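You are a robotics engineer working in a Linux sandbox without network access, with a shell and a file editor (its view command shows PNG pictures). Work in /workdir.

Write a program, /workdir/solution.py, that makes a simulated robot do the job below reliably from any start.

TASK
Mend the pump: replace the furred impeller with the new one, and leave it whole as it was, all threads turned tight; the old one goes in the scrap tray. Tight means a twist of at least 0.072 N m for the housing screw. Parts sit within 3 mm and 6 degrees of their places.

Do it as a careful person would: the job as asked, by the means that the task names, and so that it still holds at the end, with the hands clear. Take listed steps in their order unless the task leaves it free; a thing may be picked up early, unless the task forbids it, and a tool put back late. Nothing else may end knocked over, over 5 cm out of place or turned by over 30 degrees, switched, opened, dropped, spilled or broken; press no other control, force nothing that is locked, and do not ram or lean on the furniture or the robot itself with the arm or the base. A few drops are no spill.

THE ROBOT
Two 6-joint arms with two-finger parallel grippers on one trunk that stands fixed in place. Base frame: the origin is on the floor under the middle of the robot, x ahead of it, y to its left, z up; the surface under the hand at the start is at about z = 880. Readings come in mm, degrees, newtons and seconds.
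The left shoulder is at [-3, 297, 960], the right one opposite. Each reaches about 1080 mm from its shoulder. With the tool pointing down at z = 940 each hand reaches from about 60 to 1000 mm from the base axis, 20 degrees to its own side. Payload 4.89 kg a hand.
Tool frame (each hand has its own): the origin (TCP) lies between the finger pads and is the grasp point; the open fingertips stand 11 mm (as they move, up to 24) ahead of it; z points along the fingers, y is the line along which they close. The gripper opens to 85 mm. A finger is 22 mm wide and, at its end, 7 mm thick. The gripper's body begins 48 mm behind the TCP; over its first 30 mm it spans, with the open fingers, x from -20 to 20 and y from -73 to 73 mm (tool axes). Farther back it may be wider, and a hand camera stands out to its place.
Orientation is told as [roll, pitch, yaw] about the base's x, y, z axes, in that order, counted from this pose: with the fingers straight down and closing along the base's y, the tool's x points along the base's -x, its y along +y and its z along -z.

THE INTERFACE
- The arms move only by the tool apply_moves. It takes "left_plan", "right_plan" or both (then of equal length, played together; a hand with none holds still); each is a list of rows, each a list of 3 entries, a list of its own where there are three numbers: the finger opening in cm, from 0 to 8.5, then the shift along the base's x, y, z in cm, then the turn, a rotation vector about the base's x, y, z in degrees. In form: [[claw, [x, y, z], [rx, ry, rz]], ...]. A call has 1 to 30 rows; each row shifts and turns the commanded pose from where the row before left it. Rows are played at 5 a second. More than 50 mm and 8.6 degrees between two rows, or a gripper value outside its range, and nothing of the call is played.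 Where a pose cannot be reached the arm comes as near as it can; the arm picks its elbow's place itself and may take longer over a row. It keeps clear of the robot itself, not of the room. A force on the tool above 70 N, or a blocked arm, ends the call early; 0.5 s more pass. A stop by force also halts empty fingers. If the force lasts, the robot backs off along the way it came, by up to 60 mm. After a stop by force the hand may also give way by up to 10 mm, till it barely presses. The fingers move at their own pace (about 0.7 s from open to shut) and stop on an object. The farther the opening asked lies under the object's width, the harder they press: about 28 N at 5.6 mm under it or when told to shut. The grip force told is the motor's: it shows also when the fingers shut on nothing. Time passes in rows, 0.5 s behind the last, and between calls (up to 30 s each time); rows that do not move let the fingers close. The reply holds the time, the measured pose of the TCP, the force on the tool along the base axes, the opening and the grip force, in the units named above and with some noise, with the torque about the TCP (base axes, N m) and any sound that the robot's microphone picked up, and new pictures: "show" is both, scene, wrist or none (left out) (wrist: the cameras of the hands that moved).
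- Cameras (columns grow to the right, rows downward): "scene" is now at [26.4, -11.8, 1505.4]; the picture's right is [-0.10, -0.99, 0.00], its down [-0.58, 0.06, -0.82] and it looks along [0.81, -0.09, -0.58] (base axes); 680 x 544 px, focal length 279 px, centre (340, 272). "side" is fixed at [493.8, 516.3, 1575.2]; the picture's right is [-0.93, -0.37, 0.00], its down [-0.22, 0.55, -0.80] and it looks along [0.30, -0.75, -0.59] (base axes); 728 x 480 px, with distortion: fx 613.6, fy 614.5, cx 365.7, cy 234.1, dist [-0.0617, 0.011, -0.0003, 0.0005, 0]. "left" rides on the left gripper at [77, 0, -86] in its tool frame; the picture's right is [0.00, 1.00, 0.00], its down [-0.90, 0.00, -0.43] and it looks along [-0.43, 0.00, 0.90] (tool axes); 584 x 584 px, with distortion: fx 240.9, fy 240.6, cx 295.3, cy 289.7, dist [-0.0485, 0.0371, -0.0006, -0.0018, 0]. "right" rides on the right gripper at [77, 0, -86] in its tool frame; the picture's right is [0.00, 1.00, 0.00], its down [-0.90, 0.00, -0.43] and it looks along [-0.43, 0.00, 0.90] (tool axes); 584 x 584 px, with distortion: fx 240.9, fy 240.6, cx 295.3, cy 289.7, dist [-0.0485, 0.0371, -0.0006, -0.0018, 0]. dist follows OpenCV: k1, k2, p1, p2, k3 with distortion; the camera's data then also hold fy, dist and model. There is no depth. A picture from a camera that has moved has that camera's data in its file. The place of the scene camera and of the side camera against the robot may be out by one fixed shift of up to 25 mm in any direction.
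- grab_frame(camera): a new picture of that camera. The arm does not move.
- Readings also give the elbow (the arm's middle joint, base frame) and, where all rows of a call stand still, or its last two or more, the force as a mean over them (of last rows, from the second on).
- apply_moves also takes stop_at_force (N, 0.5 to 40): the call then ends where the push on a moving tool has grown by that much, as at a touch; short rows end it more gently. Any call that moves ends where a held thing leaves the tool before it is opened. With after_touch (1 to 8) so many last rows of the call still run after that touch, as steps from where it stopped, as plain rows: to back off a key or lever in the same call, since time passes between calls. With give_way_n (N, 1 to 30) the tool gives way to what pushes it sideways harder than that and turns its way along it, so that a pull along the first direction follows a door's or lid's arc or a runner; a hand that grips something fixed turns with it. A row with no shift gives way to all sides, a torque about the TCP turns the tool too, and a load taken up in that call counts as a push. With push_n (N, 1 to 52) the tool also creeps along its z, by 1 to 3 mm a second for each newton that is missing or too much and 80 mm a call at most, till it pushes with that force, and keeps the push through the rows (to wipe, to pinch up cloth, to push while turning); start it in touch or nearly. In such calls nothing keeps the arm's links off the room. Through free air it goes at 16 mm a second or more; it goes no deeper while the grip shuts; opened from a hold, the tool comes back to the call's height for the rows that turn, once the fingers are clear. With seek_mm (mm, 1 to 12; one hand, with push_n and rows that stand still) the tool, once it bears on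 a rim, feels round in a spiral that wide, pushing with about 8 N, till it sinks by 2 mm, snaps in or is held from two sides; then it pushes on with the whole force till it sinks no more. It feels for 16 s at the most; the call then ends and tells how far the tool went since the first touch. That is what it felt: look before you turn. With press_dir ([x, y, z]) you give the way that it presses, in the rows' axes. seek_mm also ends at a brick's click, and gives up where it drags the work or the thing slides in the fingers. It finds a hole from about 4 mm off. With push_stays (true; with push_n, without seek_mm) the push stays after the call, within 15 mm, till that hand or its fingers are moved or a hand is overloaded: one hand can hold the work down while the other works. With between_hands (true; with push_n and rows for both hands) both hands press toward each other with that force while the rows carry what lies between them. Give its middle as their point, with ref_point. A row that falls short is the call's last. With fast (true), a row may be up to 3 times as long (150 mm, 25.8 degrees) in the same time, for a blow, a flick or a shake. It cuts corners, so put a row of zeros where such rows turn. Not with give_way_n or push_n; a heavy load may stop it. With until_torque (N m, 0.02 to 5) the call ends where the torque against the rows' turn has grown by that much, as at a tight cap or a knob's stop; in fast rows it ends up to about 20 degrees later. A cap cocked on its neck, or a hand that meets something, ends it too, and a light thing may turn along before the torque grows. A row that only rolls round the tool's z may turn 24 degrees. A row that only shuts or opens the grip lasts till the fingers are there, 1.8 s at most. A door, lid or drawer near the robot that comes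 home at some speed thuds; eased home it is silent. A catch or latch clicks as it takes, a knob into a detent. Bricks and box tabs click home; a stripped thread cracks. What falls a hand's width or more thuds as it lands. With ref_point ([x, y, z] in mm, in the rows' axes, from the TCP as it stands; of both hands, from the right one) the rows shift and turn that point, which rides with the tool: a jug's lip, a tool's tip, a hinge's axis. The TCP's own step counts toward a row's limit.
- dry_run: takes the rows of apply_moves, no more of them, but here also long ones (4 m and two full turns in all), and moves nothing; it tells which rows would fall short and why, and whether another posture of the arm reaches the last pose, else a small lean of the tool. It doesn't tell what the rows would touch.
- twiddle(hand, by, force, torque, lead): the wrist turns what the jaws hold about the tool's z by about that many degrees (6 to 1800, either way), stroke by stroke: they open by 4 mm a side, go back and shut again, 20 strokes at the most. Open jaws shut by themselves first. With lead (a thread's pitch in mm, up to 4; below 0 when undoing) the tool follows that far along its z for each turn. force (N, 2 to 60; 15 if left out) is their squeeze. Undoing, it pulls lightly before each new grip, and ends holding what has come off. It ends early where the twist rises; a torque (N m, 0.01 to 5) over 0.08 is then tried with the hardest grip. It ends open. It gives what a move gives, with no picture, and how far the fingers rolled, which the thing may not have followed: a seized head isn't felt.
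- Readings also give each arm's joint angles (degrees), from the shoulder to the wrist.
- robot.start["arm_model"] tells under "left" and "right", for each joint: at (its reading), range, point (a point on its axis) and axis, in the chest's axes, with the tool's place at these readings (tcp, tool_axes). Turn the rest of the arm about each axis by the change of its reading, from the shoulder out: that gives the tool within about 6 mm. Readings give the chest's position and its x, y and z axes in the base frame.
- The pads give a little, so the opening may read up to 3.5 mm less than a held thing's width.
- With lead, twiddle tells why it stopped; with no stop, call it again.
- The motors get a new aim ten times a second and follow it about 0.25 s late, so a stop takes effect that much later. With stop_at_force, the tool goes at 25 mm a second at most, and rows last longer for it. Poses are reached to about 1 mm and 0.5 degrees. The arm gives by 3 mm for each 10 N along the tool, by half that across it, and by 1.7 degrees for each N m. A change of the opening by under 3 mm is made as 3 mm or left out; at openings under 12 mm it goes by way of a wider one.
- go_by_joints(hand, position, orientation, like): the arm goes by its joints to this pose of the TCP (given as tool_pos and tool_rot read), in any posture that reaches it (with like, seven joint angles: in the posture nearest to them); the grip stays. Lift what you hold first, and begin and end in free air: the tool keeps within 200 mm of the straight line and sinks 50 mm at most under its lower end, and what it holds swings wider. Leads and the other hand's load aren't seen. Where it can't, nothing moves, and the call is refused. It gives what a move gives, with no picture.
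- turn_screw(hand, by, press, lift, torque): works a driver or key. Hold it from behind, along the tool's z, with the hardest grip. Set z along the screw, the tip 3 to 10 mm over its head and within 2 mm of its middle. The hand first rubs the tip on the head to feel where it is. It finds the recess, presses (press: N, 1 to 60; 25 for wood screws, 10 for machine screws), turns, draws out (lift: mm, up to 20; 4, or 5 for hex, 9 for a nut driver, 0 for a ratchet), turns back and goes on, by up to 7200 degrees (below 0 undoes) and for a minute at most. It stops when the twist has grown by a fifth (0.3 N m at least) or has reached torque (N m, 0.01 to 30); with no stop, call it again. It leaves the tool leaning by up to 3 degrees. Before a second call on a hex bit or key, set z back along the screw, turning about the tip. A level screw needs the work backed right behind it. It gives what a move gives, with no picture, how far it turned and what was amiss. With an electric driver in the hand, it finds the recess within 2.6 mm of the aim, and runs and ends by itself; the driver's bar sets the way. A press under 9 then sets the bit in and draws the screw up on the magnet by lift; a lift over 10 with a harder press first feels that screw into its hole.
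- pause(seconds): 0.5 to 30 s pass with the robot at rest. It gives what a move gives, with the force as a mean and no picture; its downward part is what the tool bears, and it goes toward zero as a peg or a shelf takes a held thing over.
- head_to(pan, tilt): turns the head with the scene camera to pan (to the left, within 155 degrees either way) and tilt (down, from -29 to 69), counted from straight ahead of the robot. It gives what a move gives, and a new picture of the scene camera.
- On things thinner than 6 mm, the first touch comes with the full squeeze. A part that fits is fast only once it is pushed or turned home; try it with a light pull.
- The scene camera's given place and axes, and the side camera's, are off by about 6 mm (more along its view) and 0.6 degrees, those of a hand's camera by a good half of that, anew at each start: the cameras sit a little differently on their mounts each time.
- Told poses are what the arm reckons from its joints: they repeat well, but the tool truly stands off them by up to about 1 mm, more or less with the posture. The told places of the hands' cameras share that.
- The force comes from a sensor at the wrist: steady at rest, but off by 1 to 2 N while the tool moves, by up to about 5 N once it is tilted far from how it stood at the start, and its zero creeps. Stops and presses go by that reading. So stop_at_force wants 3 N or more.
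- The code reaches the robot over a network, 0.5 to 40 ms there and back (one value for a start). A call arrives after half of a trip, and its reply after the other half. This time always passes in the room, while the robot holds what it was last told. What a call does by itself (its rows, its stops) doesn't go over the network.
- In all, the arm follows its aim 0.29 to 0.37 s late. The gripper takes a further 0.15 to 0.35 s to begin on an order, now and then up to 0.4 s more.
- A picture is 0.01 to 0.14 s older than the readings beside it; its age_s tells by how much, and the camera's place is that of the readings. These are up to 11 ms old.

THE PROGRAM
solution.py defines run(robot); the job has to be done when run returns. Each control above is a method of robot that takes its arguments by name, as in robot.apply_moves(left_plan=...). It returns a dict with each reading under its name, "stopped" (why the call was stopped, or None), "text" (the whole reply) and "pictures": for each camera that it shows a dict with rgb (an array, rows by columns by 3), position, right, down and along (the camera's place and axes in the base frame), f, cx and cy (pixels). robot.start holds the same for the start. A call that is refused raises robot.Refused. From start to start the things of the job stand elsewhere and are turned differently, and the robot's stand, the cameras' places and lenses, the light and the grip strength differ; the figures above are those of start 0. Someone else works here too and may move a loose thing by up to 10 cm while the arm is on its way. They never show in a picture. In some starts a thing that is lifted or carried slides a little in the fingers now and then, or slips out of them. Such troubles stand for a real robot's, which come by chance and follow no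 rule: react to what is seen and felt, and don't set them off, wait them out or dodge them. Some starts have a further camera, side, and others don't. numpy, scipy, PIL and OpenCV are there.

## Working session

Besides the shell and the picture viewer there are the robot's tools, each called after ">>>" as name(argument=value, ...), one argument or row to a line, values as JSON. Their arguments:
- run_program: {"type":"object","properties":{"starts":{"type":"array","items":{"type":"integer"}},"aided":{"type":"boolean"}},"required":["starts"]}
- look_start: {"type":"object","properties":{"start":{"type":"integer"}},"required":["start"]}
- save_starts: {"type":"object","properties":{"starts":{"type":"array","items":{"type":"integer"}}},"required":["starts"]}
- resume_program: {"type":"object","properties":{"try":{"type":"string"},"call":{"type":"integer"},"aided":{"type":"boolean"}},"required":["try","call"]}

Start 0 reads:
t: 0.0
left_tool_pos: [372.4, 107.3, 1261.7]
left_tool_rot: [0.0, 0.0, 0.0]
left_wrist_force: [-0.3, 0.2, -0.1]
left_wrist_torque: [-0.03, -0.03, 0.0]
left_opening: 85.1
left_grip_force: 0.2
left_joint angles: [27.4, -7.0, 0.0, 78.8, 71.9, 90.0, 27.3]
left_elbow: [11.1, 437.1, 1381.9]
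right_tool_pos: [612.5, -465.1, 1159.1]
right_tool_rot: [0.0, 0.0, 0.0]
right_wrist_force: [-0.2, -0.2, 0.0]
right_wrist_torque: [0.02, -0.02, -0.01]
right_opening: 85.1
right_grip_force: 0.1
right_joint angles: [-18.7, 6.2, 0.0, 81.1, 87.3, 90.0, -18.7]
right_elbow: [106.0, -428.0, 1382.0]
chest position: [-0.1, 0.0, 960.0]
chest axes: [[1.0, 0.0, 0.0], [0.0, 1.0, 0.0], [0.0, 0.0, 1.0]]
head pan, tilt: [-6.0, 35.4]
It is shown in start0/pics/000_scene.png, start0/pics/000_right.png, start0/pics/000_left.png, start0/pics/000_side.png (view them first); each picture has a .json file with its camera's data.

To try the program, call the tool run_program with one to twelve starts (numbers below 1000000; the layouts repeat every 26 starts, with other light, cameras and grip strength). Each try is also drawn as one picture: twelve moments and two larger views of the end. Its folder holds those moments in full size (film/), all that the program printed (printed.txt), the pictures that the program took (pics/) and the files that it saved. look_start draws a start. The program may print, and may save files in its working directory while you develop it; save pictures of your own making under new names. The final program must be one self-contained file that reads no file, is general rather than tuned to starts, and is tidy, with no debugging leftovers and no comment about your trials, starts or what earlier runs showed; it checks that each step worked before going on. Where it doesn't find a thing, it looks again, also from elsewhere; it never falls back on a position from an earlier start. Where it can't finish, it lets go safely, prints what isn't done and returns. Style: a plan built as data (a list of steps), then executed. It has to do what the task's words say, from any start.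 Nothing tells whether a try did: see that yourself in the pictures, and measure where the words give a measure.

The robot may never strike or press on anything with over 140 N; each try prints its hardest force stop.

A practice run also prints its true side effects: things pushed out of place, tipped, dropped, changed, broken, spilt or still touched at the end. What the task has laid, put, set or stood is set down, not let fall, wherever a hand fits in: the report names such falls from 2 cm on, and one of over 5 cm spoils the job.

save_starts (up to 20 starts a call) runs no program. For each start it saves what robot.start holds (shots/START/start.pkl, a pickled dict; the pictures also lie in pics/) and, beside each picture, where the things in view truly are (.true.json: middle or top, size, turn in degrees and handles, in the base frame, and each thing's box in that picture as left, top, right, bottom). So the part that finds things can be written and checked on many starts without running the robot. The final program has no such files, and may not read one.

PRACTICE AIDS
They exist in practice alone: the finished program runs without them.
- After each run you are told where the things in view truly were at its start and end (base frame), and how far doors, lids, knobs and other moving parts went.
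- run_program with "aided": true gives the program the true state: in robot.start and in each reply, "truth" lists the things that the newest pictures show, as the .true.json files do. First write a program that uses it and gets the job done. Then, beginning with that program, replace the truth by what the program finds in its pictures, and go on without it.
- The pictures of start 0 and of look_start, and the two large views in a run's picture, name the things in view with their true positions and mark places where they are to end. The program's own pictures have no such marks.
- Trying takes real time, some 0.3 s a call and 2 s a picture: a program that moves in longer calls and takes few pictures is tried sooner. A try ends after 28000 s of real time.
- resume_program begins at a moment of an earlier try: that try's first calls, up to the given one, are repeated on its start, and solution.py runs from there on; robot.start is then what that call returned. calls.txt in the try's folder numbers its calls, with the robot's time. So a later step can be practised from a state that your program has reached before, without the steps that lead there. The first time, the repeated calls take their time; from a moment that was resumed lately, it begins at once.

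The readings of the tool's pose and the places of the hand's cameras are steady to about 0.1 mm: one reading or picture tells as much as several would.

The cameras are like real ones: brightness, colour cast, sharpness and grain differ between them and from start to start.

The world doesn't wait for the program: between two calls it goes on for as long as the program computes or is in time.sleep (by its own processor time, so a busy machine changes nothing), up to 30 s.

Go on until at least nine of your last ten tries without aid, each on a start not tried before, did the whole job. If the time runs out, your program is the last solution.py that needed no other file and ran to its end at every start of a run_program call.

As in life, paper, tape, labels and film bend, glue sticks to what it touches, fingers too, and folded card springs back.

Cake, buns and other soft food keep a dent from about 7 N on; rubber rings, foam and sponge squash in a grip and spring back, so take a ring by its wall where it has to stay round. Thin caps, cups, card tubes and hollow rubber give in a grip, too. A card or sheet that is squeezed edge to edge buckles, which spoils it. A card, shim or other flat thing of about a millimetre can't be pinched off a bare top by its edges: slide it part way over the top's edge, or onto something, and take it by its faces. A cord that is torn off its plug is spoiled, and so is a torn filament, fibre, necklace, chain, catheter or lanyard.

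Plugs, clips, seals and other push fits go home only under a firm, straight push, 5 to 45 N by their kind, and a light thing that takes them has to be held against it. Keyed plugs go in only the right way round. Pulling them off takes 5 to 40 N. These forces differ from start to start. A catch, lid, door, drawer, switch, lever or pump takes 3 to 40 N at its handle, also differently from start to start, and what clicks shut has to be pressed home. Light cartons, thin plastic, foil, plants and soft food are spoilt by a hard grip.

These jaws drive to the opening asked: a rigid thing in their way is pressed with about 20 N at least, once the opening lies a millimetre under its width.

```bash
cd /workdir; ls -laR . | head -50; for f in start0/pics/*.json; do echo $f; cat $f; echo; done; nproc; free -g; python3 -c "import numpy, scipy, cv2, PIL; print(numpy.__version__, scipy.__version__, cv2.__version__, PIL.__version__)"
```

```text
.:
total 16
drwxr-xr-x  4 agent agent 4096 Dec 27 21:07 .
drwxr-xr-x 22 root  root  4096 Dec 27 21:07 ..
drwxr-xr-x  2 agent agent 4096 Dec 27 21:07 pics
drwxr-xr-x  3 agent agent 4096 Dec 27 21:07 start0

./pics:
total 8
drwxr-xr-x 2 agent agent 4096 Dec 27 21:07 .
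drwxr-xr-x 4 agent agent 4096 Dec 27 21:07 ..

./start0:
total 12
drwxr-xr-x 3 agent agent 4096 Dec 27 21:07 .
drwxr-xr-x 4 agent agent 4096 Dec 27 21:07 ..
drwxr-xr-x 2 agent agent 4096 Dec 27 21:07 pics

./start0/pics:
total 1872
drwxr-xr-x 2 agent agent   4096 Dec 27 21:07 .
drwxr-xr-x 3 agent agent   4096 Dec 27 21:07 ..
-rw-r--r-- 1 agent agent    273 Jan  1  1970 000_left.json
-rw-r--r-- 1 agent agent 408047 Jan  1  1970 000_left.png
-rw-r--r-- 1 agent agent    271 Jan  1  1970 000_right.json
-rw-r--r-- 1 agent agent 379702 Jan  1  1970 000_right.png
-rw-r--r-- 1 agent agent    195 Jan  1  1970 000_scene.json
-rw-r--r-- 1 agent agent 605843 Jan  1  1970 000_scene.png
-rw-r--r-- 1 agent agent    274 Jan  1  1970 000_side.json
-rw-r--r-- 1 agent agent 493701 Jan  1  1970 000_side.png
start0/pics/000_left.json
{"position": [294.7, 108.1, 1347.4], "right": [0.0002, 1.0, -0.0009], "down": [0.9026, 0.0003, 0.4305], "along": [0.4305, -0.0009, -0.9026], "f": 240.9, "cx": 295.3, "cy": 289.7, "fy": 240.6, "dist": [-0.0485, 0.0371, -0.0006, -0.0018, 0], "model": "radial", "age_s": 0.09}
start0/pics/000_right.json
{"position": [535.4, -465.3, 1244.8], "right": [-0.0009, 1.0, -0.0004], "down": [0.9021, 0.001, 0.4316], "along": [0.4316, 0.0, -0.9021], "f": 240.9, "cx": 295.3, "cy": 289.7, "fy": 240.6, "dist": [-0.0485, 0.0371, -0.0006, -0.0018, 0], "model": "radial", "age_s": 0.092}
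start0/pics/000_scene.json
{"position": [26.4, -11.8, 1505.4], "right": [-0.1046, -0.9945, 0.0], "down": [-0.5759, 0.0606, -0.8153], "along": [0.8108, -0.0853, -0.579], "f": 278.9, "cx": 340.0, "cy": 272.0, "age_s": 0.101}
start0/pics/000_side.json
{"position": [493.8, 516.3, 1575.2], "right": [-0.9298, -0.368, 0.0], "down": [-0.2189, 0.5531, -0.8039], "along": [0.2958, -0.7475, -0.5948], "f": 613.6, "cx": 365.7, "cy": 234.1, "fy": 614.5, "dist": [-0.0617, 0.011, -0.0003, 0.0005, 0], "model": "radial", "age_s": 0.095}
2
               total        used        free      shared  buff/cache   available
Mem:               3           0           3           0           0           3
Swap:              0           0           0
2.3.5 1.16.1 4.12.0 12.3.0
```

View /workdir/start0/pics/000_scene.png

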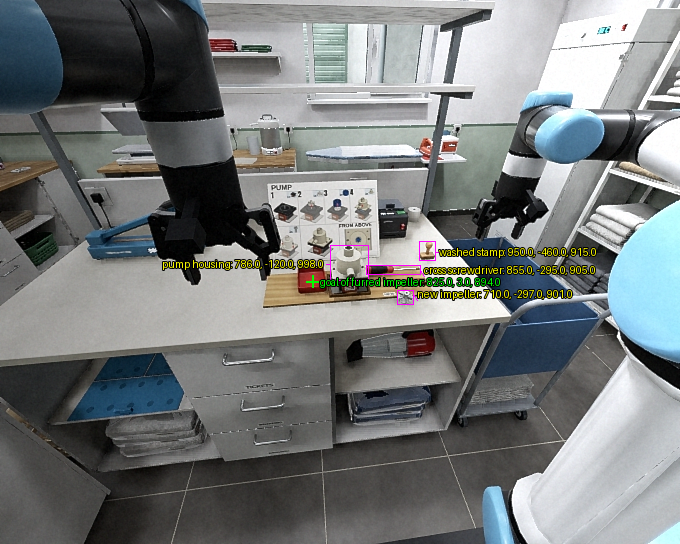

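View /workdir/start0/pics/000_right.png

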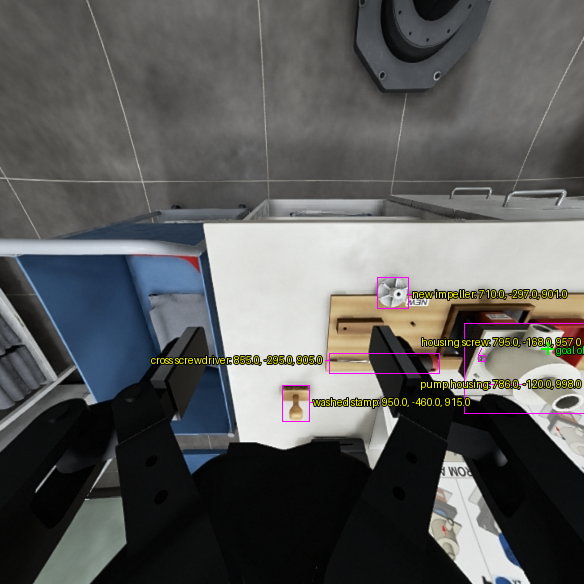

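View /workdir/start0/pics/000_left.png

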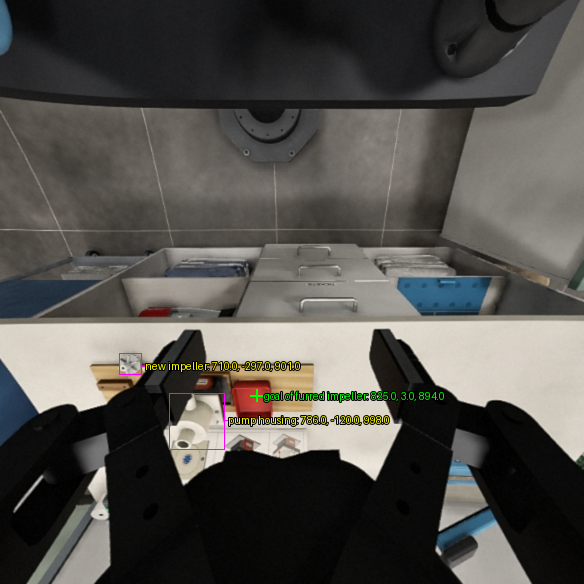

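View /workdir/start0/pics/000_side.png

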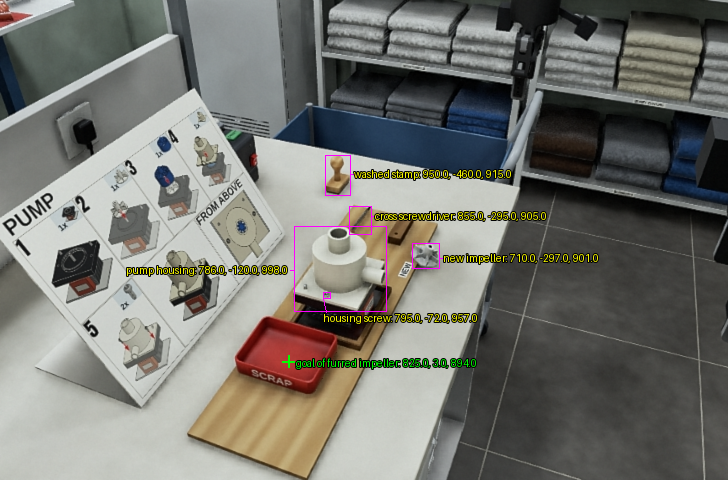

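>>> save_starts(
  starts=[0,1,2,3,4,5,6,7,8,9,10,11,12],
)

```text
shots/0: start.pkl, pics/000_scene.true.json, pics/000_right.true.json, pics/000_left.true.json, pics/000_side.true.json
shots/1: start.pkl, pics/000_scene.true.json, pics/000_right.true.json, pics/000_left.true.json, pics/000_side.true.json
shots/2: start.pkl, pics/000_scene.true.json, pics/000_right.true.json, pics/000_left.true.json, pics/000_side.true.json
shots/3: start.pkl, pics/000_scene.true.json, pics/000_right.true.json, pics/000_left.true.json, pics/000_side.true.json
shots/4: start.pkl, pics/000_scene.true.json, pics/000_right.true.json, pics/000_left.true.json, pics/000_side.true.json
shots/5: start.pkl, pics/000_scene.true.json, pics/000_right.true.json, pics/000_left.true.json, pics/000_side.true.json
shots/6: start.pkl, pics/000_scene.true.json, pics/000_right.true.json, pics/000_left.true.json, pics/000_side.true.json
shots/7: start.pkl, pics/000_scene.true.json, pics/000_right.true.json, pics/000_left.true.json, pics/000_side.true.json
shots/8: start.pkl, pics/000_scene.true.json, pics/000_right.true.json, pics/000_left.true.json, pics/000_side.true.json
shots/9: start.pkl, pics/000_scene.true.json, pics/000_right.true.json, pics/000_left.true.json, pics/000_side.true.json
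shots/10: start.pkl, pics/000_scene.true.json, pics/000_right.true.json, pics/000_left.true.json, pics/000_side.true.json
shots/11: start.pkl, pics/000_scene.true.json, pics/000_right.true.json, pics/000_left.true.json, pics/000_side.true.json
shots/12: start.pkl, pics/000_scene.true.json, pics/000_right.true.json, pics/000_left.true.json, pics/000_side.true.json
```

```bash
cd /workdir; python3 -c "
from PIL import Image
im=Image.open('start0/pics/000_side.png').crop((0,80,460,480)).resize((1380,1200),Image.LANCZOS); im.save('/tmp/a.png')"
```

```text
(no output)
```

View /tmp/a.png

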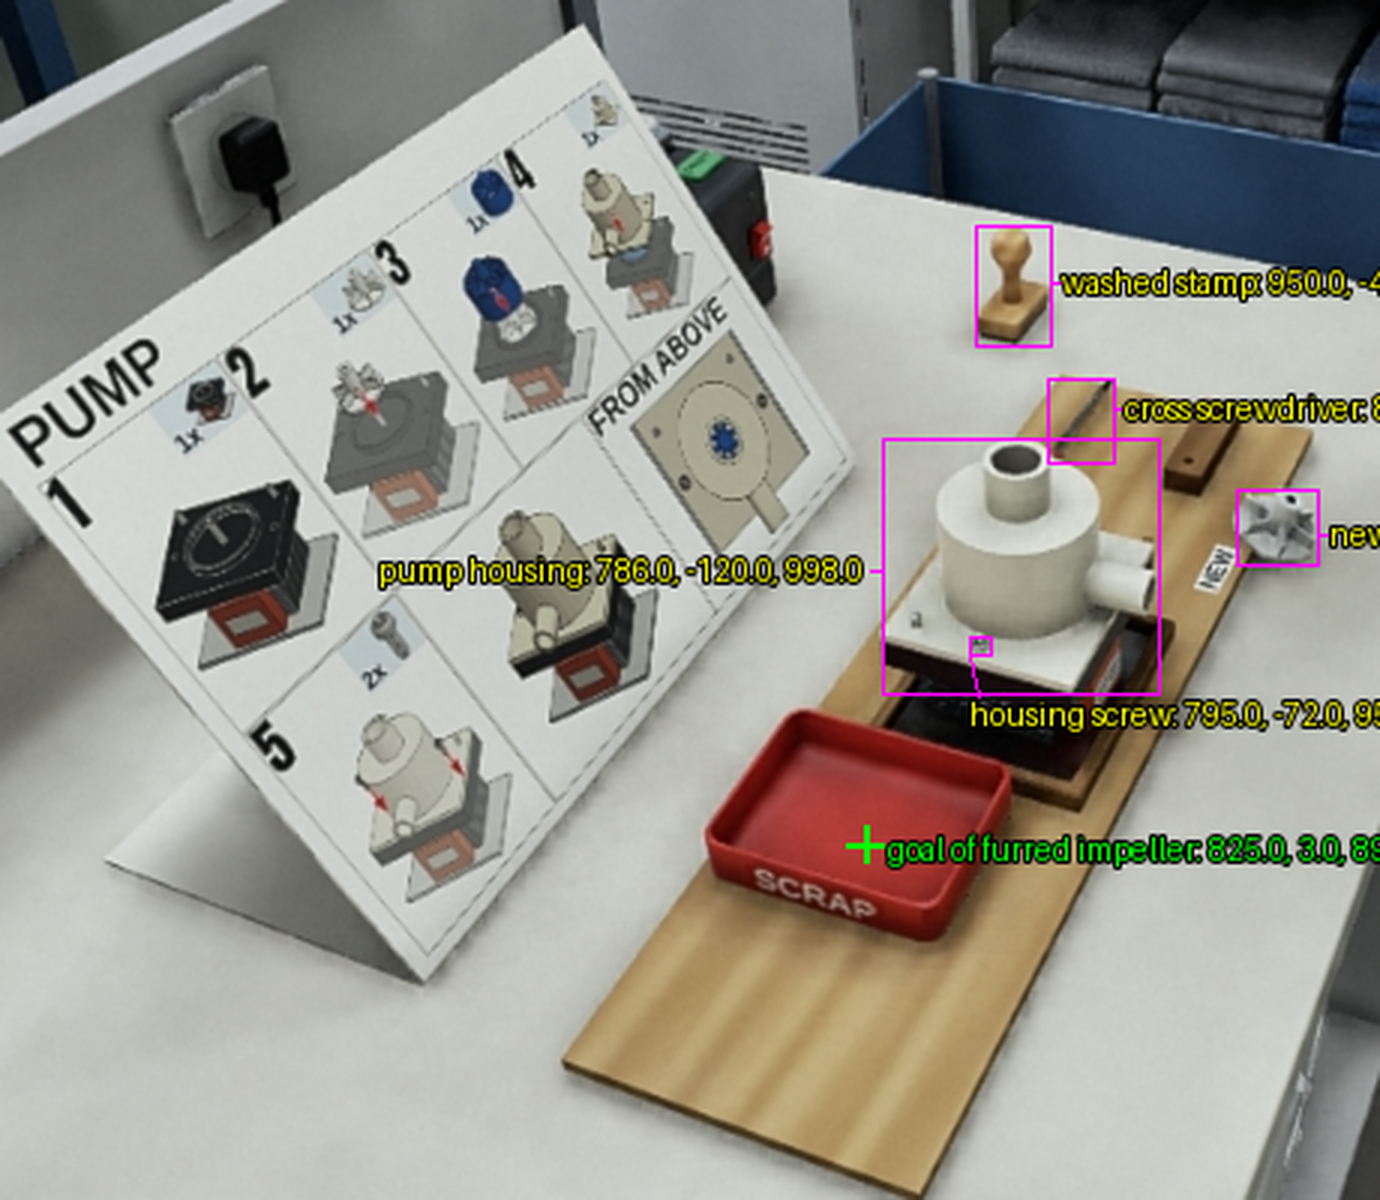

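```bash
cd /workdir; ls shots/0 shots/0/pics; for c in scene right left side; do echo $c; cat shots/0/pics/000_$c.true.json; echo; done; python3 -c "
import pickle
d=pickle.load(open('shots/0/start.pkl','rb'))
for k,v in d.items():
    if k=='pictures':
        for c,p in v.items(): print(c,{a:(b if a!='rgb' else b.shape) for a,b in p.items()})
    else: print(k,repr(v))
"
```

```text
shots/0:
pics
start.pkl

shots/0/pics:
000_left.json
000_left.png
000_left.true.json
000_right.json
000_right.png
000_right.true.json
000_scene.json
000_scene.png
000_scene.true.json
000_side.json
000_side.png
000_side.true.json
scene
{"time_s": 0.0, "things": [{"name": "new impeller", "centre": [710.0, -297.0, 901.0], "size": [50.0, 50.0, 27.0], "yaw": 110.0, "tilt": 19, "foot_top_z": [878.0, 924.0], "box": [397, 290, 413, 304]}, {"name": "pump housing", "centre": [786.0, -120.0, 998.0], "size": [112.0, 118.0, 84.0], "yaw": -90.0, "tilt": 0, "foot_top_z": [956.0, 1040.0], "box": [330, 245, 368, 280]}, {"name": "housing screw", "centre": [795.0, -72.0, 957.0], "size": [9.0, 9.0, 16.0], "yaw": -90.0, "tilt": 0, "foot_top_z": [949.0, 965.0]}, {"name": "housing screw", "centre": [795.0, -168.0, 957.0], "size": [9.0, 9.0, 16.0], "yaw": -90.0, "tilt": 0, "foot_top_z": [949.0, 965.0]}, {"name": "drainpump scrap", "top": [825.0, 3.0, 894.0], "size": [114.0, 89.0], "yaw": -179.0}, {"name": "cross screwdriver", "centre": [855.0, -295.0, 905.0], "size": [204.0, 34.0, 31.0], "yaw": -90.0, "tilt": 0, "foot_top_z": [890.0, 921.0], "handles": [[855.0, -239.0, 905.0]], "box": [366, 265, 420, 274]}, {"name": "washed stamp", "centre": [950.0, -460.0, 915.0], "size": [56.0, 32.0, 70.0], "yaw": -90.0, "tilt": 0, "foot_top_z": [880.0, 950.0], "box": [419, 241, 435, 260]}]}
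right
{"time_s": 0.0, "things": [{"name": "new impeller", "centre": [710.0, -297.0, 901.0], "size": [50.0, 50.0, 27.0], "yaw": 110.0, "tilt": 19, "foot_top_z": [878.0, 924.0], "box": [377, 277, 408, 308]}, {"name": "pump housing", "centre": [786.0, -120.0, 998.0], "size": [112.0, 118.0, 84.0], "yaw": -90.0, "tilt": 0, "foot_top_z": [956.0, 1040.0], "box": [464, 323, 586, 413]}, {"name": "housing screw", "centre": [795.0, -72.0, 957.0], "size": [9.0, 9.0, 16.0], "yaw": -90.0, "tilt": 0, "foot_top_z": [949.0, 965.0]}, {"name": "housing screw", "centre": [795.0, -168.0, 957.0], "size": [9.0, 9.0, 16.0], "yaw": -90.0, "tilt": 0, "foot_top_z": [949.0, 965.0], "box": [478, 355, 485, 361]}, {"name": "drainpump scrap", "top": [825.0, 3.0, 894.0], "size": [114.0, 89.0], "yaw": -179.0}, {"name": "cross screwdriver", "centre": [855.0, -295.0, 905.0], "size": [204.0, 34.0, 31.0], "yaw": -90.0, "tilt": 0, "foot_top_z": [890.0, 921.0], "handles": [[855.0, -239.0, 905.0]], "box": [329, 353, 439, 373]}, {"name": "washed stamp", "centre": [950.0, -460.0, 915.0], "size": [56.0, 32.0, 70.0], "yaw": -90.0, "tilt": 0, "foot_top_z": [880.0, 950.0], "box": [282, 385, 309, 421]}]}
left
{"time_s": 0.0, "things": [{"name": "new impeller", "centre": [710.0, -297.0, 901.0], "size": [50.0, 50.0, 27.0], "yaw": 110.0, "tilt": 19, "foot_top_z": [878.0, 924.0], "box": [119, 353, 141, 374]}, {"name": "pump housing", "centre": [786.0, -120.0, 998.0], "size": [112.0, 118.0, 84.0], "yaw": -90.0, "tilt": 0, "foot_top_z": [956.0, 1040.0], "box": [169, 393, 224, 449]}, {"name": "housing screw", "centre": [795.0, -72.0, 957.0], "size": [9.0, 9.0, 16.0], "yaw": -90.0, "tilt": 0, "foot_top_z": [949.0, 965.0]}, {"name": "housing screw", "centre": [795.0, -168.0, 957.0], "size": [9.0, 9.0, 16.0], "yaw": -90.0, "tilt":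 0, "foot_top_z": [949.0, 965.0]}, {"name": "drainpump scrap", "top": [825.0, 3.0, 894.0], "size": [114.0, 89.0], "yaw": -179.0}, {"name": "cross screwdriver", "centre": [855.0, -295.0, 905.0], "size": [204.0, 34.0, 31.0], "yaw": -90.0, "tilt": 0, "foot_top_z": [890.0, 921.0], "handles": [[855.0, -239.0, 905.0]]}, {"name": "washed stamp", "centre": [950.0, -460.0, 915.0], "size": [56.0, 32.0, 70.0], "yaw": -90.0, "tilt": 0, "foot_top_z": [880.0, 950.0]}]}
side
{"time_s": 0.0, "things": [{"name": "new impeller", "centre": [710.0, -297.0, 901.0], "size": [50.0, 50.0, 27.0], "yaw": 110.0, "tilt": 19, "foot_top_z": [878.0, 924.0], "box": [412, 243, 439, 268]}, {"name": "pump housing", "centre": [786.0, -120.0, 998.0], "size": [112.0, 118.0, 84.0], "yaw": -90.0, "tilt": 0, "foot_top_z": [956.0, 1040.0], "box": [294, 226, 386, 311]}, {"name": "housing screw", "centre": [795.0, -72.0, 957.0], "size": [9.0, 9.0, 16.0], "yaw": -90.0, "tilt": 0, "foot_top_z": [949.0, 965.0], "box": [323, 292, 330, 298]}, {"name": "housing screw", "centre": [795.0, -168.0, 957.0], "size": [9.0, 9.0, 16.0], "yaw": -90.0, "tilt": 0, "foot_top_z": [949.0, 965.0]}, {"name": "drainpump scrap", "top": [825.0, 3.0, 894.0], "size": [114.0, 89.0], "yaw": -179.0}, {"name": "cross screwdriver", "centre": [855.0, -295.0, 905.0], "size": [204.0, 34.0, 31.0], "yaw": -90.0, "tilt": 0, "foot_top_z": [890.0, 921.0], "handles": [[855.0, -239.0, 905.0]], "box": [349, 206, 371, 234]}, {"name": "washed stamp", "centre": [950.0, -460.0, 915.0], "size": [56.0, 32.0, 70.0], "yaw": -90.0, "tilt": 0, "foot_top_z": [880.0, 950.0], "box": [325, 155, 350, 195]}]}
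stopped None
text 't: 0.0\nleft_tool_pos: [372.4, 107.3, 1261.7]\nleft_tool_rot: [0.0, 0.0, 0.0]\nleft_wrist_force: [-0.3, 0.2, -0.1]\nleft_wrist_torque: [-0.03, -0.03, 0.0]\nleft_opening: 85.1\nleft_grip_force: 0.2\nleft_joint angles: [27.4, -7.0, 0.0, 78.8, 71.9, 90.0, 27.3]\nleft_elbow: [11.1, 437.1, 1381.9]\nright_tool_pos: [612.5, -465.1, 1159.1]\nright_tool_rot: [0.0, 0.0, 0.0]\nright_wrist_force: [-0.2, -0.2, 0.0]\nright_wrist_torque: [0.02, -0.02, -0.01]\nright_opening: 85.1\nright_grip_force: 0.1\nright_joint angles: [-18.7, 6.2, 0.0, 81.1, 87.3, 90.0, -18.7]\nright_elbow: [106.0, -428.0, 1382.0]\nchest position: [-0.1, 0.0, 960.0]\nchest axes: [[1.0, 0.0, 0.0], [0.0, 1.0, 0.0], [0.0, 0.0, 1.0]]\nhead pan, tilt: [-6.0, 35.4]'
t 0.0
left_tool_pos [372.4, 107.3, 1261.7]
left_tool_rot [0.0, 0.0, 0.0]
left_wrist_force [-0.3, 0.2, -0.1]
left_wrist_torque [-0.03, -0.03, 0.0]
left_opening 85.1
left_grip_force 0.2
left_joint angles [27.4, -7.0, 0.0, 78.8, 71.9, 90.0, 27.3]
left_elbow [11.1, 437.1, 1381.9]
right_tool_pos [612.5, -465.1, 1159.1]
right_tool_rot [0.0, 0.0, 0.0]
right_wrist_force [-0.2, -0.2, 0.0]
right_wrist_torque [0.02, -0.02, -0.01]
right_opening 85.1
right_grip_force 0.1
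right_joint angles [-18.7, 6.2, 0.0, 81.1, 87.3, 90.0, -18.7]
right_elbow [106.0, -428.0, 1382.0]
chest position [-0.1, 0.0, 960.0]
chest axes [[1.0, 0.0, 0.0], [0.0, 1.0, 0.0], [0.0, 0.0, 1.0]]
head pan, tilt [-6.0, 35.4]
scene {'position': array([  26.4,  -11.8, 1505.4]), 'right': array([-0.1046, -0.9945,  0.    ]), 'down': array([-0.5759,  0.0606, -0.8153]), 'along': array([ 0.8108, -0.0853, -0.579 ]), 'f': 278.9, 'cx': 340.0, 'cy': 272.0, 'age_s': 0.101, 'rgb': (544, 680, 3)}
right {'position': array([ 535.4, -465.3, 1244.8]), 'right': array([-9.e-04,  1.e+00, -4.e-04]), 'down': array([0.9021, 0.001 , 0.4316]), 'along': array([ 0.4316,  0.    , -0.9021]), 'f': 240.9, 'cx': 295.3, 'cy': 289.7, 'fy': 240.6, 'dist': array([-0.0485,  0.0371, -0.0006, -0.0018,  0.    ]), 'model': 'radial', 'age_s': 0.092, 'rgb': (584, 584, 3)}
left {'position': array([ 294.7,  108.1, 1347.4]), 'right': array([ 2.e-04,  1.e+00, -9.e-04]), 'down': array([9.026e-01, 3.000e-04, 4.305e-01]), 'along': array([ 4.305e-01, -9.000e-04, -9.026e-01]), 'f': 240.9, 'cx': 295.3, 'cy': 289.7, 'fy': 240.6, 'dist': array([-0.0485,  0.0371, -0.0006, -0.0018,  0.    ]), 'model': 'radial', 'age_s': 0.09, 'rgb': (584, 584, 3)}
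side {'position': array([ 493.8,  516.3, 1575.2]), 'right': array([-0.9298, -0.368 ,  0.    ]), 'down': array([-0.2189,  0.5531, -0.8039]), 'along': array([ 0.2958, -0.7475, -0.5948]), 'f': 613.6, 'cx': 365.7, 'cy': 234.1, 'fy': 614.5, 'dist': array([-0.0617,  0.011 , -0.0003,  0.0005,  0.    ]), 'model': 'radial', 'age_s': 0.095, 'rgb': (480, 728, 3)}
arm_model {'left': {'at': [27.35, -6.95, 0.01, 78.83, 71.88, 89.97, 27.3], 'range': [[-170.0, 170.0], [-95.0, 112.0], [0.0, 0.0], [2.0, 164.0], [-66.0, 273.0], [-170.0, 170.0], [-175.0, 175.0]], 'point': [[60.0, 420.0, 0.0], [-3.4, 297.4, 0.0], [-3.4, 297.4, 0.0], [11.1, 437.4, 421.9], [342.0, 266.2, 543.8], [283.7, 153.4, 543.8], [372.5, 107.4, 443.8]], 'axis': [[0.0, 0.0, -1.0], [0.4594, 0.8882, 0.0], [0.0, 0.0, 0.0], [0.4594, 0.8882, 0.0], [-0.4594, -0.8882, 0.0], [0.8882, -0.4594, 0.0], [0.0003, 0.0005, 1.0]], 'slides': [False, False, False, False, False, False, False], 'tcp': [372.4, 107.4, 301.7], 'tool_axes': [[-1.0, 0.0008, 0.0003], [0.0008, 1.0, -0.0005], [-0.0003, -0.0005, -1.0]]}, 'right': {'at': [-18.66, 6.22, 0.0, 81.05, 87.31, 89.98, -18.67], 'range': [[-170.0, 170.0], [-95.0, 112.0], [0.0, 0.0], [2.0, 164.0], [-66.0, 273.0], [-170.0, 170.0], [-175.0, 175.0]], 'point': [[60.0, -420.0, 0.0], [104.2, -289.3, 0.0], [104.2, -289.3, 0.0], [105.9, -428.1, 422.5], [476.8, -553.4, 441.2], [517.5, -433.1, 441.2], [612.3, -465.1, 341.2]], 'axis': [[0.0, 0.0, 1.0], [0.32, 0.9474, 0.0], [0.0, 0.0, 0.0], [0.32, 0.9474, 0.0], [-0.32, -0.9474, 0.0], [-0.9474, 0.32, -0.0008], [0.0008, 0.0001, -1.0]], 'slides': [False, False, False, False, False, False, False], 'tcp': [612.4, -465.0, 199.2], 'tool_axes': [[-1.0, -0.0002, -0.0008], [-0.0002, 1.0, 0.0001], [0.0008, 0.0001, -1.0]]}}
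```

>>> save_starts(
  starts=[13,14,15,16,17,18,19,20,21,22,23,24,25],
)

```text
shots/13: start.pkl, pics/000_scene.true.json, pics/000_right.true.json, pics/000_left.true.json, pics/000_side.true.json
shots/14: start.pkl, pics/000_scene.true.json, pics/000_right.true.json, pics/000_left.true.json, pics/000_side.true.json
shots/15: start.pkl, pics/000_scene.true.json, pics/000_right.true.json, pics/000_left.true.json, pics/000_side.true.json
shots/16: start.pkl, pics/000_scene.true.json, pics/000_right.true.json, pics/000_left.true.json, pics/000_side.true.json
shots/17: start.pkl, pics/000_scene.true.json, pics/000_right.true.json, pics/000_left.true.json, pics/000_side.true.json
shots/18: start.pkl, pics/000_scene.true.json, pics/000_right.true.json, pics/000_left.true.json, pics/000_side.true.json
shots/19: start.pkl, pics/000_scene.true.json, pics/000_right.true.json, pics/000_left.true.json, pics/000_side.true.json
shots/20: start.pkl, pics/000_scene.true.json, pics/000_right.true.json, pics/000_left.true.json, pics/000_side.true.json
shots/21: start.pkl, pics/000_scene.true.json, pics/000_right.true.json, pics/000_left.true.json, pics/000_side.true.json
shots/22: start.pkl, pics/000_scene.true.json, pics/000_right.true.json, pics/000_left.true.json, pics/000_side.true.json
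shots/23: start.pkl, pics/000_scene.true.json, pics/000_right.true.json, pics/000_left.true.json, pics/000_side.true.json
shots/24: start.pkl, pics/000_scene.true.json, pics/000_right.true.json, pics/000_left.true.json, pics/000_side.true.json
shots/25: start.pkl, pics/000_scene.true.json, pics/000_right.true.json, pics/000_left.true.json, pics/000_side.true.json
```

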